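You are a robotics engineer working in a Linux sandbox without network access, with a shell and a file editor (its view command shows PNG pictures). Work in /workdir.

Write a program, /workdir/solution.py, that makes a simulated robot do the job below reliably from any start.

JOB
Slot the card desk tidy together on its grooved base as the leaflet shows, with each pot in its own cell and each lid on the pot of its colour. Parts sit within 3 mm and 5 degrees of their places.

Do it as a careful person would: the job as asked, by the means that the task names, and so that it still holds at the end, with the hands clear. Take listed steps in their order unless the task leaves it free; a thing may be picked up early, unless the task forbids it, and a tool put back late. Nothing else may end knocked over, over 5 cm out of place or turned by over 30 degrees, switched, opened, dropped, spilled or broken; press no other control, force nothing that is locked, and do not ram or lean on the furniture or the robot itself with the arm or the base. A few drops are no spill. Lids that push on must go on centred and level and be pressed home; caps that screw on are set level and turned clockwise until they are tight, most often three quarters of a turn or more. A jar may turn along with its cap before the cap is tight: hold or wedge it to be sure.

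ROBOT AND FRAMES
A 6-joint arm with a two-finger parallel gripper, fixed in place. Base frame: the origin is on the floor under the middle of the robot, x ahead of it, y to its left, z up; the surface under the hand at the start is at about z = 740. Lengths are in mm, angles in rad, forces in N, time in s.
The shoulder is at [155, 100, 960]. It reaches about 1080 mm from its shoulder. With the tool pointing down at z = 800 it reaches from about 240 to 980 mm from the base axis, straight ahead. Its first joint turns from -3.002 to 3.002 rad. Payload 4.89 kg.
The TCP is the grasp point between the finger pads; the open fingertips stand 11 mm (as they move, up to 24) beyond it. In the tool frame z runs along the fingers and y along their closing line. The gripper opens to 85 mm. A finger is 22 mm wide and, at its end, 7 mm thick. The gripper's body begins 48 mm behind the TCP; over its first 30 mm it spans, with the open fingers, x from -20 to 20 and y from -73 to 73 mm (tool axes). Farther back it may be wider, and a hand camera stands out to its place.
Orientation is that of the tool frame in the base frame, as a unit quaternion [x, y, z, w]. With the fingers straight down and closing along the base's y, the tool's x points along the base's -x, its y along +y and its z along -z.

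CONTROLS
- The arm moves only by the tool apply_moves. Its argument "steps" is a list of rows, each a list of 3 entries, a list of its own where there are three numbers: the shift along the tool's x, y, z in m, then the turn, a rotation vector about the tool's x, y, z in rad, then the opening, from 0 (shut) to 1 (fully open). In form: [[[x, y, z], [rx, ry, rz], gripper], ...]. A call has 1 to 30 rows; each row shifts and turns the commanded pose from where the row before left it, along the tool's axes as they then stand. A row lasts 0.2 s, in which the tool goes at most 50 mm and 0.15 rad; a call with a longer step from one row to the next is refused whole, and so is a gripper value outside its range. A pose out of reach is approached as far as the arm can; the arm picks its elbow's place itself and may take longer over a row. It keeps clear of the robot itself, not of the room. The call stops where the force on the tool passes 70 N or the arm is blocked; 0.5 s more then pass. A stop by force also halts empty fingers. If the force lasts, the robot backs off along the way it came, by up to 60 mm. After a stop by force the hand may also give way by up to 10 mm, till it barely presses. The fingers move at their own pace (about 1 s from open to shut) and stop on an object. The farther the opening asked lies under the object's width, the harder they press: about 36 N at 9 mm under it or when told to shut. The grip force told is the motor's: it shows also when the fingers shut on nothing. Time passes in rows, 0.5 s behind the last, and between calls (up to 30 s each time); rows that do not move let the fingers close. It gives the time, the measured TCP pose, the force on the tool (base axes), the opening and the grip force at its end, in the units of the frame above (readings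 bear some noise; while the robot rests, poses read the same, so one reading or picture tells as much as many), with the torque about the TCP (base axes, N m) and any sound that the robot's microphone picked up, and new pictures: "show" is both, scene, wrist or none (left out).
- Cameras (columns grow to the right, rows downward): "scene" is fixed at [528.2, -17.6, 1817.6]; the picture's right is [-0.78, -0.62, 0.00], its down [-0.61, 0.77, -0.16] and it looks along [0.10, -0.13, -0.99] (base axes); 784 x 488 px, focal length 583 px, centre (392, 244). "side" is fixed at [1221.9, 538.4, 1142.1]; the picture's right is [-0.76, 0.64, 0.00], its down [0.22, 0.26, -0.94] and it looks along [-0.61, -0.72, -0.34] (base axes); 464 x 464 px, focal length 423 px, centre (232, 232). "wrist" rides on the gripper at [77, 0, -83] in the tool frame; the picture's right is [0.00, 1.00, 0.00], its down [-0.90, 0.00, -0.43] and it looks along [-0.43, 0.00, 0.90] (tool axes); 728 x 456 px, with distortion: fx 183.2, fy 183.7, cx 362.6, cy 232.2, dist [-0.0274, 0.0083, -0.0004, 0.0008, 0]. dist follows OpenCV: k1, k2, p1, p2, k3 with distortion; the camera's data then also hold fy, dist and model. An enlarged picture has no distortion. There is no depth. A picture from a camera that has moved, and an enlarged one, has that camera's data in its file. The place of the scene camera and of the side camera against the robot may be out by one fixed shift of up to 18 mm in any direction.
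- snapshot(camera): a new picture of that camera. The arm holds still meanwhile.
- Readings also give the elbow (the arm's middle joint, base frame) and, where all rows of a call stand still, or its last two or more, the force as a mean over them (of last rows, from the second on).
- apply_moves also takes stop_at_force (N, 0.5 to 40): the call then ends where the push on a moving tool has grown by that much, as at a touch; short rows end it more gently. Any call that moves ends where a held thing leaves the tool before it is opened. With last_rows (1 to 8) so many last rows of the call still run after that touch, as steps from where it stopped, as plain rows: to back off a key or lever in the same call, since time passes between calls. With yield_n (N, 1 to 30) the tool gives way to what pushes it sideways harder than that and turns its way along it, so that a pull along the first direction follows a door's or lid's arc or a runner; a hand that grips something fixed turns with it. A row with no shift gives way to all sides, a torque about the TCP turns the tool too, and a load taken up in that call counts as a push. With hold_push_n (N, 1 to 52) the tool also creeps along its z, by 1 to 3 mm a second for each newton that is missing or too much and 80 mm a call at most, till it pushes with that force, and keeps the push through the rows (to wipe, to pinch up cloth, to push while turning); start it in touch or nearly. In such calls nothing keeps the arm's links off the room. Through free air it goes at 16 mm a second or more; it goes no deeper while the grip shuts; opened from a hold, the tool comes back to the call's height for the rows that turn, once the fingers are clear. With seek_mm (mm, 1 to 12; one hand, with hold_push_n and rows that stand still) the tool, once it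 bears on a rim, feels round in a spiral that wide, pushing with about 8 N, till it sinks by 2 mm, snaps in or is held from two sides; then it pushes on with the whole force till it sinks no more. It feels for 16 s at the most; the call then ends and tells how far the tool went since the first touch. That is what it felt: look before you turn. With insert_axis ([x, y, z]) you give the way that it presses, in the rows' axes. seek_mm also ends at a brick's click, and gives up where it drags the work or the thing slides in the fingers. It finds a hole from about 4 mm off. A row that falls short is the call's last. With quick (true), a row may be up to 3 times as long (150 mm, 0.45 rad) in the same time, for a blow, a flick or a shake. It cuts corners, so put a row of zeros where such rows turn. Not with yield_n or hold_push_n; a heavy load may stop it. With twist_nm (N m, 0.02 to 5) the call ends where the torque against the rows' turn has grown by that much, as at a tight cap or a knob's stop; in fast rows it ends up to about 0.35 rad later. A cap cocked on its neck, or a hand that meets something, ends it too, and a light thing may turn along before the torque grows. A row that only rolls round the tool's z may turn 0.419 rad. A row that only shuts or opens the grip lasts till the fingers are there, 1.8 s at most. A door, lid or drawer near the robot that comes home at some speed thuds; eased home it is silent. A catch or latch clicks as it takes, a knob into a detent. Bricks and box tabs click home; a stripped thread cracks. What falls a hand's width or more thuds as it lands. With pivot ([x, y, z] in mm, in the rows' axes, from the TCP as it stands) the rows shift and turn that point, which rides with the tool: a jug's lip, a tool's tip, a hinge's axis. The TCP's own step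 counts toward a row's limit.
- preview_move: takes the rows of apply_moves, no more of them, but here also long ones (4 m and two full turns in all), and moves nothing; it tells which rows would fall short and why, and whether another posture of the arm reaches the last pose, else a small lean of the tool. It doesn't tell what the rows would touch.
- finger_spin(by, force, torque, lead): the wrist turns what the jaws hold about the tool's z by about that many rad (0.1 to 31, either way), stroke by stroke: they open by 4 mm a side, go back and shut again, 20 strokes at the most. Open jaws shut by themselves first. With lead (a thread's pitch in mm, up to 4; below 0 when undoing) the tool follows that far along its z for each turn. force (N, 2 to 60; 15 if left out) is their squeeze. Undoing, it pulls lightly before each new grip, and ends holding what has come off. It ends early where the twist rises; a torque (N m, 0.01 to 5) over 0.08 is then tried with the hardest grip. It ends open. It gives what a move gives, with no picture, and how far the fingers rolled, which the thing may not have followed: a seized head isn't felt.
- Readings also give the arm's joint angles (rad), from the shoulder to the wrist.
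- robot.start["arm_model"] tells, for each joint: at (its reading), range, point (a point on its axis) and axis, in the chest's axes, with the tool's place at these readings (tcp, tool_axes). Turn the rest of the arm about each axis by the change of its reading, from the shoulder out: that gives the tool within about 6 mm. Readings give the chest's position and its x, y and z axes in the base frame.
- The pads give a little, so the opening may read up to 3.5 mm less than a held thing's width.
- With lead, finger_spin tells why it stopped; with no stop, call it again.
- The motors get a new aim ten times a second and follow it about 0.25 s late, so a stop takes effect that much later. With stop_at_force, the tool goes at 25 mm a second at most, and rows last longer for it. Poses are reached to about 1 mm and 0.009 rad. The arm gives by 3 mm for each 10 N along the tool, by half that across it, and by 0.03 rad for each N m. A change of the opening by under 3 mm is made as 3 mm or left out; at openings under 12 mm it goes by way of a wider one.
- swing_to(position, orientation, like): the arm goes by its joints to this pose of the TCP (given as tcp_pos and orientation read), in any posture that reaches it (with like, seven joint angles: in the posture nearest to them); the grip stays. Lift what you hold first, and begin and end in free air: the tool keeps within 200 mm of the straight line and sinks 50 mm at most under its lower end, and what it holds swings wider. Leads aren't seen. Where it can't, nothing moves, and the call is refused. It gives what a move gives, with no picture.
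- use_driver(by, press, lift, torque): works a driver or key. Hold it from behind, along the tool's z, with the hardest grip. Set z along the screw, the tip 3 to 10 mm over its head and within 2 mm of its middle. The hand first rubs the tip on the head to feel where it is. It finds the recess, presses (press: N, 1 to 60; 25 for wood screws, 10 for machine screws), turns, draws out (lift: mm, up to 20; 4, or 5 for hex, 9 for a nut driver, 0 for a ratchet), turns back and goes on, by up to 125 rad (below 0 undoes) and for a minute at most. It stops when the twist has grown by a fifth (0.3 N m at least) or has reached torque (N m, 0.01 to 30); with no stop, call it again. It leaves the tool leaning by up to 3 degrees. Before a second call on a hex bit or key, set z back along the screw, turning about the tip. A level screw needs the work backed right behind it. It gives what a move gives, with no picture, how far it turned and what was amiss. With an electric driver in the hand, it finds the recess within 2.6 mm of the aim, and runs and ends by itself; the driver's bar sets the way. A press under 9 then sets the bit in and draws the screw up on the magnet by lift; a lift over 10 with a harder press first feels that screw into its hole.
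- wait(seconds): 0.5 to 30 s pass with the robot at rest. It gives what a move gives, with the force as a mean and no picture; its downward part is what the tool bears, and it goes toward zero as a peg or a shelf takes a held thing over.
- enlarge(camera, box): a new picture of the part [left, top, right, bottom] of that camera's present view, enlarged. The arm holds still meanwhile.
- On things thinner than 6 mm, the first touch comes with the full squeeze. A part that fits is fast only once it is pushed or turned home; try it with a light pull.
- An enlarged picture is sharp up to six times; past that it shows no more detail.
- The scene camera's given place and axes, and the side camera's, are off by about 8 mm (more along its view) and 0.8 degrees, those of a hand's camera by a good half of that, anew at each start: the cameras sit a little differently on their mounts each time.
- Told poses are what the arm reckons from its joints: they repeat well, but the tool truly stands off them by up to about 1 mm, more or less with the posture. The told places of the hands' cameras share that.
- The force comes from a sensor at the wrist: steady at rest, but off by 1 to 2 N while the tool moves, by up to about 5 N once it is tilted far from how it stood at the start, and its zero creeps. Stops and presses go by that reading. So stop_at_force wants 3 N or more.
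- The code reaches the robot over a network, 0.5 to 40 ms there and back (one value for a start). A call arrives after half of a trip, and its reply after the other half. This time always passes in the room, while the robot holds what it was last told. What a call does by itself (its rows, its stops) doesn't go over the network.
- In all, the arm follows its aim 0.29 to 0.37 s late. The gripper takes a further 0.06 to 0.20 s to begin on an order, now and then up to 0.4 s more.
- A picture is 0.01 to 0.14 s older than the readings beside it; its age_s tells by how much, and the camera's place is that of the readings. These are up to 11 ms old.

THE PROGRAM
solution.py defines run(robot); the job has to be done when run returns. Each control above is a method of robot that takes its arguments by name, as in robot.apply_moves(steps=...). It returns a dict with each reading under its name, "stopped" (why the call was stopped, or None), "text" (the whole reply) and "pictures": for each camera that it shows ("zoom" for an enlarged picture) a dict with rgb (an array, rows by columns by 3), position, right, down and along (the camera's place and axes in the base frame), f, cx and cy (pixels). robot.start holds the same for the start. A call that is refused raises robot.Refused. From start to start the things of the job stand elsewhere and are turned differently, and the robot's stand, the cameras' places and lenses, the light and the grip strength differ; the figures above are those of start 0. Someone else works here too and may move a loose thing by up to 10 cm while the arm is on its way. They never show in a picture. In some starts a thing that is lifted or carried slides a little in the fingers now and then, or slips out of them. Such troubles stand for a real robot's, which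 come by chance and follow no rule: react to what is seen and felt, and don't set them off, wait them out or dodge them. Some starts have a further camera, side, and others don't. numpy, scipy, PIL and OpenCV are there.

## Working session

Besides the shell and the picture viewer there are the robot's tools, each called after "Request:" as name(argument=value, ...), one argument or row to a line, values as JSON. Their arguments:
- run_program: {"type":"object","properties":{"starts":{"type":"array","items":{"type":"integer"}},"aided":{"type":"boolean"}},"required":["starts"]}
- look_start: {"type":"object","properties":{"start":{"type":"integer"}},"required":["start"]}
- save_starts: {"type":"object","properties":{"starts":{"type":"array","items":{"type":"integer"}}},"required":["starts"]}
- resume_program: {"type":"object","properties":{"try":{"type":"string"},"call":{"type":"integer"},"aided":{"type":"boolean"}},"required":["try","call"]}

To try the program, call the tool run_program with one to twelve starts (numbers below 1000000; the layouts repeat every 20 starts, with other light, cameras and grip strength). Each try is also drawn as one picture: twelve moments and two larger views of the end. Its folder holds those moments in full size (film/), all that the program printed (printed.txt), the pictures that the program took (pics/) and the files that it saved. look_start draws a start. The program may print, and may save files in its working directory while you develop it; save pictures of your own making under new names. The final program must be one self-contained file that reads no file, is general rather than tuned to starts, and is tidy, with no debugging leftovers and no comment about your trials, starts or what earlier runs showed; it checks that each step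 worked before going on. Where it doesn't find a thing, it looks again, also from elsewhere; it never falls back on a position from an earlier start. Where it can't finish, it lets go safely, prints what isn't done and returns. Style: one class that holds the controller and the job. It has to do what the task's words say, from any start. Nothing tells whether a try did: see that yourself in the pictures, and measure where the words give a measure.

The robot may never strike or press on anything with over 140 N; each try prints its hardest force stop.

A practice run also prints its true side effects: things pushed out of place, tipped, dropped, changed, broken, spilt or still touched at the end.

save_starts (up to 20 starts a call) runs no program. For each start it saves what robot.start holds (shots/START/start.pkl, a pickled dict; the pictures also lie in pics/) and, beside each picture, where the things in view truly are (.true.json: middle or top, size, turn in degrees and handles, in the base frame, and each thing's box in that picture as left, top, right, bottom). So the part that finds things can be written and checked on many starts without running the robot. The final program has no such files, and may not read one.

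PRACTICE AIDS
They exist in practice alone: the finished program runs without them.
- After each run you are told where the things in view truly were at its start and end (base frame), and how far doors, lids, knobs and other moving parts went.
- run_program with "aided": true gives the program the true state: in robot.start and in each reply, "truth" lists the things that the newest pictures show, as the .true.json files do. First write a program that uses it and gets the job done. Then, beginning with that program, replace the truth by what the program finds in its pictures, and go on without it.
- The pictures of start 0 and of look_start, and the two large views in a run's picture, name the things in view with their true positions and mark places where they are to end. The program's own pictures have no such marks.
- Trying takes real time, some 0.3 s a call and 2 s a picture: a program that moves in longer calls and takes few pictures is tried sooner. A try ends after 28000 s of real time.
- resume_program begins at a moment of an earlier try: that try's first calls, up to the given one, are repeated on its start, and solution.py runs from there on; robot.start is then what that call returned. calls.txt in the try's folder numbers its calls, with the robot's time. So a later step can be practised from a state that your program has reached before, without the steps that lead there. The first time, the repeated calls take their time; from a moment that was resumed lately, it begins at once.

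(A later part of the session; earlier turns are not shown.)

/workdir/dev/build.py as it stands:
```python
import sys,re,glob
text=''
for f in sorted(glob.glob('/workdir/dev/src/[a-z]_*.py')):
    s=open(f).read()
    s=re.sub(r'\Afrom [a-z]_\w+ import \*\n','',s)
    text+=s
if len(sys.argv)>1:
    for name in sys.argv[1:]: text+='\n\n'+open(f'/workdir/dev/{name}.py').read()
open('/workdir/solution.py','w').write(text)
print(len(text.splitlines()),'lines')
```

```bash
cd /workdir/dev; cat src/d_pictures.py
```

```text
from c_shapes import *


# ---------------------------------------------------------------- pictures

def make_view(picture, mount=np.eye(4), gains=1.0, screens=()):
    """A picture without distortion. mount corrects its camera's pose; screens are boxes in front of it."""
    axes = np.column_stack([picture["right"], picture["down"], picture["along"]])
    told = pose(picture["position"], Rotation.from_matrix(axes).as_matrix())
    image = cv2.GaussianBlur(picture["rgb"].astype(np.float32), (0, 0), 0.8)
    return Record(image=image, told=told, pose=told @ mount, gains=gains, f=picture["f"],
                  centre=np.array([picture["cx"], picture["cy"]]) - 0.5, screens=list(screens))


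def project(view, points):
    local = apply(inverse(view.pose), points)
    return view.f * local[..., :2] / np.maximum(local[..., 2:], 1.0) + view.centre


def cast(view, pixels, z):
    """Where the rays through pixels come down to the height z."""
    rays = np.insert((pixels - view.centre) / view.f, 2, 1.0, axis=-1) @ view.pose[:3, :3].T
    return view.pose[:3, 3] + rays * ((z - view.pose[2, 3]) / np.minimum(rays[..., 2], -0.05))[..., None]


def shown(view, points, others=()):
    """Indices of the points that lie in the picture with nothing in front of them."""
    pixels = project(view, points)
    chosen = np.flatnonzero(((pixels > 3) & (pixels < np.array(view.image.shape[1::-1]) - 4)).all(-1))
    return chosen[~hidden(view.pose[:3, 3], points[chosen], view.screens + list(others))]


def sample(image, pixels):
    grid = pixels.reshape(len(pixels), -1, 2).astype(np.float32)
    values = cv2.remap(image, grid, None, cv2.INTER_LINEAR, borderMode=cv2.BORDER_REPLICATE)
    return values.reshape(pixels.shape[:-1] + image.shape[2:])


def white_balance(view, base):
    """Channel gains that give the base's wood its own colour."""
    spots = apply(base, list(product(range(-80, 81, 4), (-35, -15, 15, 35), [0])))
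    gains = BASE_TINT / np.median(sample(view.image, project(view, spots[shown(view, spots)])), axis=0)
    return gains / gains.mean()


def hsv(view):
    return cv2.split(cv2.cvtColor(np.float32(view.image * view.gains), cv2.COLOR_RGB2HSV))


def colour_mask(view, colour):
    low, high, least, most = COLOURS[colour]
    hue, saturation, value = hsv(view)
    return np.uint8(((hue - low) % 360 <= high - low) & (saturation >= least) & (saturation <= most) & (value > 12))


def coverage(views, form, colour, T, others, if_hidden=0.0):
    """The share of a part's visible body that has its colour, less that of a lid's knob, which is bare wood."""
    own, shares = placed(T, form.model.boxes) * (form is LID), []
    for view in views:
        mask = colour_mask(view, colour)
        body, knob = (project(view, points[shown(view, points, others + screens)]) for points, screens in
                      ((apply(T, form.body), own[-1:]), (apply(T, KNOB), own[:-1])))
        if len(body) >= 8:
            shares.append(sample(mask, body).mean() - (sample(mask, knob).mean() if own and len(knob) else 0))
    return np.mean(shares or if_hidden)


# ---------------------------------------------------------------- coarse searches

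COMPASS = np.array([np.cos(np.arange(24) * np.pi / 12), np.sin(np.arange(24) * np.pi / 12)])


def top_view(view, image, frame, half, step):
    """The image as seen from straight above the plane z = 0 of frame, about its origin."""
    T = inverse(view.pose) @ frame
    lens = np.array([[view.f, 0, view.centre[0]], [0, view.f, view.centre[1]], [0, 0, 1]])
    cells = np.array([[step, 0, -half * step], [0, step, -half * step], [0, 0, 1]])
    return cv2.warpPerspective(image, lens @ T[:3, [0, 1, 3]] @ cells, (2 * half + 1,) * 2,
                               flags=cv2.INTER_LINEAR | cv2.WARP_INVERSE_MAP, borderValue=np.nan)


def scan(view, pattern, middle, radius, yaws, step=2.0):
    """The level pose within radius of middle at which most of the pattern's edges show, and their share."""
    blur = max(0.1, 0.5 * step * view.f / length(view.pose[:3, 3] - middle))
    shade = cv2.GaussianBlur(np.log(view.image.mean(2) + 12), (0, 0), blur)
    cells, ways = np.round(pattern.points[:, :2] / step).astype(int), np.abs(pattern.bright).argmax(1)
    levels = pattern.points[:, 2].round()
    rim, size = np.abs(cells).max() + 2, int(radius / step)
    best = Record(support=-1.0)
    for yaw in yaws:
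        total = np.zeros((2 * size + 1,) * 2, np.int16)
        for z in np.unique(levels):
            plan = top_view(view, shade, flat(*middle[:2], middle[2] + z, yaw), size + rim, step)
            for way, smear in enumerate(((1, 5), (5, 1))):
                slope = np.nan_to_num(cv2.Sobel(plan, -1, 1 - way, way, ksize=1))
                slope = np.clip(cv2.blur(slope, smear) * 160, -32, 32).astype(np.int16)
                for i in np.flatnonzero((levels == z) & (ways == way)):
                    u, v = cells[i] + rim
                    window = slope[v:v + 2 * size + 1, u:u + 2 * size + 1]
                    (np.add if pattern.bright[i, way] > 0 else np.subtract)(total, window, out=total)
        _, score, _, (u, v) = cv2.minMaxLoc(total)
        if score / 32 / len(cells) > best.support:
            best = Record(pose=flat(*middle, yaw) @ flat((u - size) * step, (v - size) * step, 0),
                          support=score / 32 / len(cells))
    return best


def find_rack(view, near):
    """The rack, found by its board and its white walls and turned so that all its walls are grey."""
    marks = joined([(np.eye(4), RACK.marks)] + [(flat(0, y, 0), SHORT_WALL.marks) for y in LANES[:4]])
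    found = scan(view, marks, np.array([*near[:2], BOARD_Z]), 450, np.radians(np.arange(0, 360, 2)))
    walls = np.concatenate([form.body + (0, y, 0) for form, y in zip(RACKED, LANES)])
    options = [found.pose @ flat(0, k * RACK_PITCH, 0, yaw) for k in range(-3, 4) for yaw in (0, np.pi)]
    saturation = hsv(view)[1]
    found.pose = min(options, key=lambda T: sample(saturation, project(view, apply(T, walls))).mean())
    return found


def find_board(view, near):
    """The boxes of the pots' board; none if it is not seen."""
    found = scan(view, BOARD, np.array([*near[:2], BOARD_Z]), 450, np.radians(np.arange(0, 180, 2)))
    return placed(found.pose, BOARD.boxes) * bool(found.support > 0.45)


def find_leaflet(view, near):
    """The pose at which the leaning sheet covers print, has a white margin and ends against the table."""
    hue, saturation, value = hsv(view)
    white = (saturation < 0.16) & (value > 0.6 * np.percentile(value[saturation < 0.16], 95))
    wood = (saturation > 0.2) & (np.abs(hue - 28) < 18)
    paper = np.pad(cv2.GaussianBlur(np.float32(white) - wood, (0, 0), 1.2), 1)
    dense = cv2.blur(np.float32(white), (21, 21))
    ink = np.pad(np.clip(np.minimum(dense, 1 - dense) * 6, 0, 1), 1)
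    across, up = np.linspace(-1, 1, 9), np.linspace(0, 1, 6)
    rim = np.array([*product(across, (0, 1)), *product((-1, 1), up[1:-1])])
    panels = [(x, y, 0) for x in (-150, -50, 50, 150) for y in (70, 190)]

    def read(image, places, points):
        x, y, z = apply(SHEET, points).T
        cos, sin = np.cos(places[:, 2:]), np.sin(places[:, 2:])
        world = [places[:, :1] + cos * x - sin * y, places[:, 1:2] + sin * x + cos * y, TABLE_Z + z + 0 * cos]
        return sample(image, project(view, np.stack(world, axis=-1)) + 1)

    def merits(places, inset):
        inner, outer = (read(paper, places, np.insert(rim * (210 - d, 297 - 2 * d) + (0, d), 2, 0, axis=1))
                        for d in (inset, -inset))
        return (np.minimum(inner - outer, 2 * inner).mean(1) + read(ink, places, panels).mean(1)) / 3

    place, score = np.array([*near[:2], 0.0]), 0.0
    for steps, stride, inset in (((18, 18, 20), (25, 25, 0.155), 18), ((7, 7, 5), (6, 6, 0.035), 8),
                                 ((5, 5, 4), (2.5, 2.5, 0.012), 5)):
        places = place + np.array(list(product(*(range(-n, n + 1) for n in steps)))) * stride
        merit = np.concatenate([merits(chunk, inset) for chunk in np.array_split(places, 4)])
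        place, score = places[merit.argmax()], merit.max()
    return Record(pose=flat(*place[:2], TABLE_Z, place[2]), support=score)


def blobs(view, mask, least, most):
    """The outlines of the mask's patches that are between least and most mm2 large on the table."""
    mask = cv2.morphologyEx(mask, cv2.MORPH_OPEN, np.ones((3, 3), np.uint8))
    outlines = [c[:, 0].astype(float) for c in cv2.findContours(mask, cv2.RETR_EXTERNAL, cv2.CHAIN_APPROX_NONE)[0]]
    depths = [apply(inverse(view.pose), cast(view, c.mean(0), BASE_Z + 10))[2] for c in outlines]
    return [c for c, depth in zip(outlines, depths)
            if least < cv2.contourArea(np.float32(c)) * (depth / view.f) ** 2 < most]


def attitudes(form):
    """Rotations in which a pot or a lid may rest, and how unusual each is."""
    leans = [(0, 1, 0.0), (15, 8, 0.15), (90, 4, 0.3), (180, 1, 0.4)]
    leans += [(27, 8, 0.2), (130, 4, 0.4)] if form is LID else [(75, 4, 0.5), (105, 4, 0.5)]
    found = [(flat(0, 0, 0, np.radians(yaw + 360 * k / ways)) @ pose(turn=(np.radians(lean), 0, 0))
              @ flat(0, 0, 0, -2 * np.pi * k / ways), unusual)
             for lean, ways, unusual in leans for k in range(ways) for yaw in range(0, 90, 9)]
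    return np.array([T for T, _ in found]), np.array([unusual for _, unusual in found])


def match_outline(view, form, outline, levels=(744.0,)):
    """Poses of a pot or lid whose silhouette is like the outline, the best first, and their misfits in mm."""
    wanted = (outline @ COMPASS).max(0) + 0.5
    turns, unusual = attitudes(form)
    poses, unusual = np.tile(turns, (len(levels), 1, 1)), np.tile(unusual, len(levels))
    floor = np.repeat(levels, len(turns))
    spokes = (form.hull - form.hull.mean(0)) @ poses[:, :3, :3].transpose(0, 2, 1)
    height = floor - (corners(form.model.boxes) - form.hull.mean(0)).dot(poses[:, 2, :3].T).min(0)
    pixels = np.tile(outline.mean(0), (len(poses), 1))
    for _ in range(4):
        middles = cast(view, pixels, height)
        scale = apply(inverse(view.pose), middles)[:, 2:] / view.f
        misfit = np.clip((wanted - (project(view, middles[:, None] + spokes) @ COMPASS).max(1)) * scale, -6, 6)
        pixels += 2 * (misfit / scale) @ COMPASS.T / COMPASS.shape[1]
    poses[:, :3, 3] = middles - poses[:, :3, :3] @ form.hull.mean(0)
    cost = np.abs(misfit).mean(1) + unusual + (floor - min(levels)) / 100
    return poses[np.argsort(cost)], np.sort(cost)


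# ---------------------------------------------------------------- fitting edge models

def visible_edges(view, model, T, others=(), most=700):
    """Indices of the model's edge points that the view shows."""
    sight = unit(apply(inverse(T), view.pose[:3, 3]) - model.points)
    first, second = (sight * model.first).sum(1), (sight * model.second).sum(1)
    sharp = (model.first * model.second).sum(1) < 0.5
    facing = np.where(sharp, np.maximum(first, second) > 0.01, first * second < 0)
    chosen = np.flatnonzero(facing & (np.abs((sight * model.along).sum(1)) < 0.97))
    chosen = chosen[shown(view, apply(T, model.points[chosen]), placed(T, model.boxes) + list(others))]
    return chosen[::len(chosen) // most + 1]


def edge_profiles(view, model, T, chosen, reach):
    """Edge points in the picture, their normals, and how sharply the colour changes within reach along them."""
    points = model.points[chosen]
    pixels = project(view, apply(T, points))
    along = unit(project(view, apply(T, points + model.along[chosen])) - pixels)
    normal = along[:, ::-1] * (1, -1)
    bright = ((project(view, apply(T, points + model.bright[chosen])) - pixels) * normal).sum(1).round(6)
    grid = (pixels[:, None, None] + np.arange(-reach - 1, reach + 2)[:, None, None] * normal[:, None, None]
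            + np.array([-2, 0, 2])[:, None] * along[:, None, None])
    colours = sample(view.image, grid).mean(2)
    change = (colours[:, 2:] - colours[:, :-2]) / 2
    strength = length(change) / np.sqrt(colours[:, 1:-1].mean(-1) + 25) * (change.sum(-1) * bright[:, None] >= 0)
    return Record(view=view, points=points, pixels=pixels, normal=normal, strength=strength)


def match_edges(view, model, T, chosen, reach):
    """For each edge point the best edge in the picture within reach pixels."""
    seen = edge_profiles(view, model, T, chosen, reach + 1)
    before, here, after = seen.strength[:, :-2], seen.strength[:, 1:-1], seen.strength[:, 2:]
    steps = np.arange(-reach, reach + 1)
    merit = np.sqrt(np.minimum(here, 2.0)) * np.exp(-(steps / reach) ** 2)
    merit *= (here >= before) & (here > after) & (here > 0.25)
    rows, best = np.arange(len(chosen)), merit.argmax(1)
    before, here, after = before[rows, best], here[rows, best], after[rows, best]
    offset = steps[best] + 0.5 * (after - before) / np.maximum(2 * here - before - after, 1e-6)
    found = merit[rows, best] > 0
    return Record(view=view, found=found, points=seen.points[found], normal=seen.normal[found],
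                  pixels=(seen.pixels + offset[:, None] * seen.normal)[found])


def misses(matches, T):
    """Distances in pixels between matched edges and the model's at pose T."""
    return np.concatenate([((project(m.view, apply(T, m.points)) - m.pixels) * m.normal).sum(1) for m in matches])


def slopes(residuals, x):
    r = residuals(x)
    return r, np.column_stack([(residuals(x + 1e-3 * e) - r) / 1e-3 for e in np.eye(len(x))])


def solve(residuals, x, scales):
    """Robust least squares from x on, for parameters that are expected to be zero within one."""
    for scale in scales:
        r, J = slopes(residuals, x)
        weight = 0.5 / (1 + (r / scale) ** 2) ** 2
        x = x - np.linalg.solve(J.T @ (J * weight[:, None]) + np.eye(len(x)), J.T @ (r * weight) + x)
    return x


def importance(J):
    """Weights for edge points, so that the few that fix a direction count as much as the many that fix another."""
    leverage = ((J @ np.linalg.inv(J.T @ J + 20 * np.eye(J.shape[1]))) * J).sum(1)
    weight = np.clip(leverage / max(leverage.mean(), 1e-9), 0.6, 8)
    return np.float32(weight / weight.sum())


def climb(seen, J, x):
    """Searches widely round x (in units of its spread) for where the edge points gather most contrast."""
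    rng, weight = np.random.default_rng(0), importance(J)
    strength = np.concatenate([s.strength for s in seen])
    reach = strength.shape[1] // 2
    peak = (strength >= np.roll(strength, 1, 1)) & (strength > np.roll(strength, -1, 1))
    reward = np.float32(np.sqrt(np.clip(strength - 0.15, 0, 1.5)) * peak)
    reward[:, [0, -1]] = 0
    power, ways = np.linalg.eigh(J.T @ (J * weight[:, None]))
    pace = np.sqrt(np.maximum(power, 1e-9))
    strides = (np.linspace(-3, 3, 100)[:, None, None] * ways.T).reshape(-1, 6)
    best, width = np.zeros((1, 6)), np.clip(pace.max(), 2.0, 24.0)
    while width > 0.6:
        spread = np.minimum(width / pace, 1.0 if len(best) == 1 else 0.5)
        tries = np.concatenate([best, best[0] + strides, best[rng.integers(len(best), size=1200)]
                                + (rng.normal(size=(1200, 6)) * spread) @ ways.T])
        blur = max(width / 2.5, 0.9)
        soft = cv2.GaussianBlur(reward, (2 * int(3 * blur) + 1, 1), blur) * blur * 2.5
        cells = np.clip(np.float32(tries) @ np.float32(J.T) + reach + 0.5, 0, 2 * reach).astype(np.int32)
        merit = soft[np.arange(len(J)), cells] @ weight - 0.004 * ((tries + x) ** 2).sum(1)
        best, width = tries[np.argsort(-merit)[:20]], width / 1.7
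    return x + best[0]


def fit(views, model, guess, sigma, others=(), climbs=1):
    """The pose, within about sigma of guess, at which the model's edges lie on the pictures'.

    support is the share of its visible edge points that the pictures bear out, and asked their number;
    score counts those borne out against the rest.
    """
    def at(z):
        return nudged(guess, z * np.asarray(sigma))

    x = np.zeros(6)
    for stage in range(climbs + 1):
        sights = [(view, visible_edges(view, model, at(x), others)) for view in views]
        sights = [(view, chosen) for view, chosen in sights if len(chosen)]
        if sum(len(chosen) for _, chosen in sights) < 8:
            return Record(pose=guess, support=0.0, asked=0, score=0.0, matches=[])
        seen = [edge_profiles(view, model, at(x), chosen, 64 if stage < climbs else 1) for view, chosen in sights]
        J = slopes(lambda z: misses(seen, at(z)), x)[1]
        if stage < climbs:
            x = climb(seen, J, x)
    for reach in (3, 2):
        matches = [match_edges(view, model, at(x), chosen, reach) for view, chosen in sights]
        x = solve(lambda z: misses(matches, at(z)), x, (reach, reach / 2))
    weight = importance(J)[np.concatenate([m.found for m in matches])]
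    hits = np.abs(misses(matches, at(x))) < 1.3
    return Record(pose=at(x), support=weight @ hits, asked=len(J), score=hits.sum() - 0.6 * len(J), matches=matches)


def outline_misfit(view, form, T, outline):
    """How far, in mm, a part's silhouette lies from the outline on average."""
    hull = apply(T, form.hull)
    misfit = (outline @ COMPASS).max(0) + 0.5 - (project(view, hull) @ COMPASS).max(0)
    return np.abs(misfit).mean() * abs(apply(inverse(view.pose), hull.mean(0))[2]) / view.f


def recognise(view, form, colour, outline, others):
    """The pose of a pot or lid that best explains a coloured patch, and how well it does."""
    poses, costs = match_outline(view, form, outline)
    best, tried = Record(pose=poses[0], merit=0.0), []
    for guess in poses[costs < min(costs[0] + 1.0, 4.5)]:
        if len(tried) < 4 and all(guess[:3, 2] @ other[:3, 2] < 0.98 for other in tried):
            tried.append(guess)
            found = fit([view], form.model, guess, (3, 3, 4, 0.08, 0.08, 0.08), others, 2)
            found.merit = found.support * coverage([view], form, colour, found.pose, others)
            found.merit -= min(outline_misfit(view, form, found.pose, outline), 4) / 20
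            found.merit += (found.support - 0.6) * found.asked / 300
            best = max(best, found, key=lambda option: option.merit)
    return best


def prefer(expected, other, margin):
    """The expected fit, unless the other is better borne out by a margin."""
    return other if other.support > expected.support + margin else expected


def right_way_round(views, form, found, others):
    """A pot's two ends look alike. But seen from the front, its mouth is shaded inside and its bottom is even."""
    turned = fit(views, form.model, found.pose @ pose(2 * form.half[2] * UP, (np.pi, 0, 0)), form.play / 2, others)
    mouth = [(x, y, 2 * form.half[2]) for x, y in product(np.linspace(-20, 20, 9), repeat=2)]
    for view, (near, far) in product(views, permutations((found, turned))):
        face = apply(near.pose, mouth)
        seen = face[shown(view, face, others)]
        if len(seen) > 50 and unit(view.pose[:3, 3] - face.mean(0)) @ near.pose[:3, 2] > 0.55:
            dark, light = np.percentile(sample(view.image, project(view, seen)).mean(1) + 5, (10, 90))
            return near if light > 1.7 * dark else far
    return turned if turned.score > found.score + 18 * len(views) and turned.support > 0.6 else found


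def refine(views, form, guess, others):
    """A part's pose near guess."""
    found = prefer(fit(views, form.model, *standing(form, guess), others),
                   fit(views, form.model, guess, 2.5 * form.play, others, 2), 0.12)
    return right_way_round(views, form, found, others) if form.kind == "pot" else found


# ---------------------------------------------------------------- finding a fallen part

CELL, GRID = 4.0, np.array([100, 100, 60])
TUMBLES = np.array([flat(0, 0, 0, yaw) @ pose(turn=(0, pitch, 0)) @ pose(turn=(roll, 0, 0))
                    for yaw in np.radians(range(0, 180, 5)) for pitch in np.radians((0, -7, 7, -15, 15, -26, 26, 90))
                    for roll in np.radians(range(0, 360, 15))])


def cells(offsets):
    """Steps in the flattened grid of cells."""
    return np.int32(np.round(offsets / CELL)) @ np.array([GRID[1] * GRID[2], GRID[2], 1])


def unexplained(view, colour, known):
    """The colour's mask without the known boxes and the view's screens."""
    mask = colour_mask(view, colour)
    for solid in known + view.screens:
        points = corners([(solid[0], solid[1] + 1.5)])
        if apply(inverse(view.pose), points)[:, 2].min() > 5:
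            cv2.fillConvexPoly(mask, cv2.convexHull(np.int32(project(view, points))), 0)
    return cv2.morphologyEx(mask, cv2.MORPH_OPEN, np.ones((3, 3), np.uint8))


def evidence(views, colour, points, twins, others):
    """For each point, from -1 to 1, how well the views agree that something new of the colour is there."""
    votes = []
    for view in views:
        reach = np.ones((int(CELL * view.f / length(view.pose[:3, 3] - points.mean(0)) / 2) * 2 + 1,) * 2, np.uint8)
        rating = 1.2 * colour_mask(view, colour) + 0.8 * unexplained(view, colour, twins) - 1
        votes.append(sample(cv2.dilate(np.float32(rating), reach), project(view, points).reshape(500, -1, 2)).ravel())
    likely = np.flatnonzero((np.max(votes, axis=0) > 0.5) | (np.min(votes, axis=0) > 0) & (colour in PAINTS))
    total = np.full(len(points), -1.0)
    total[likely] = 0
    for view, vote in zip(views, votes):
        seen = likely[shown(view, points[likely], twins + others)]
        total[seen] += vote[seen] / len(views)
    return total


def tumbled(form, points, volume):
    """Poses in any attitude, unlike each other, at which a part fills what the volume of evidence shows."""
    inner, outer = form.body[::len(form.body) // 60 + 1] - form.hub, form.halo - form.hub
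    crowd = cv2.blur(np.maximum(volume, 0).reshape(GRID), (5, 5)).ravel()
    spots, scores, poses = np.argsort(-volume - crowd)[:2500:5], [], []
    for T in TUMBLES:
        inside, outside = (volume.take(spots[:, None] + cells(apply(T, body)), mode="clip") for body in (inner, outer))
        scores.append(inside.mean(1) - 0.5 * np.maximum(outside + 0.3, 0).mean(1))
    order = np.argsort(-np.max(scores, axis=1))
    stances = np.digitize(np.abs(TUMBLES[order, 2, 1 if form.thin else 2]), (0.35, 0.9))
    for stance in range(3):
        for k in order[stances == stance][:300]:
            T = shifted(TUMBLES[k], points[spots[scores[k].argmax()]]) @ pose(-form.hub)
            if len(poses) < 7 * (stance + 1) and all(
                    min(length(apply(T @ turn, form.hull) - apply(other, form.hull)).max() for turn in form.turns) > 14
                    for other in poses):
                poses.append(T)
    return poses


def hunt(views, form, colour, middle, twins, others, guesses=()):
    """The pose of a part near middle that the views show; twins are known things of its colour."""
    origin = np.array([*(middle[:2] - CELL * GRID[:2] / 2), TABLE_Z + 2 - 6 * CELL])
    points = origin + CELL * np.indices(GRID).reshape(3, -1).T
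    volume = np.float32(evidence(views, colour, points, twins, others))
    volume[points[:, 2] < TABLE_Z - 2] = -1

    def rate(guess, expected=False):
        found = fit(views, form.model, guess, (3, 3, 3, 0.12, 0.06, 0.06), twins + others, 2)
        body = apply(found.pose, form.body)
        share = coverage(views, form, colour, found.pose, twins + others)
        possible = (corners(placed(found.pose, form.model.boxes))[:, 2].min() > TABLE_Z - 4
                    and np.median(distances(body, twins + others).min(1)) > 0.7)
        news = max(volume.take(cells(body - origin), mode="clip").mean(), 0.6 * share if expected else -1)
        found.merit = found.support * (0.7 + 0.3 * news) * (possible and share > 0.5 and found.asked > 40)
        return found

    options = sorted(map(rate, tumbled(form, points, volume)), key=lambda found: found.score)
    options += [rate(found.pose @ pose(form.hub, (np.pi, 0, 0)) @ pose(-form.hub)) for found in options[-3:]]
    return max(options + [rate(guess, True) for guess in guesses], key=lambda found: found.merit)
```

```bash
cd /workdir; python3 dev/build.py; python3 dev/t_names.py; cp solution.py dev/solution_final_v10.py; grep -nE "open\(|pickle|truth|debug|import " solution.py
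```

```text
1795 lines
unused def __init__
long lines []
5:from contextlib import suppress
6:from itertools import permutations, product
7:from types import SimpleNamespace as Record
9:import cv2
10:import numpy as np
11:from scipy.spatial.transform import Rotation
```

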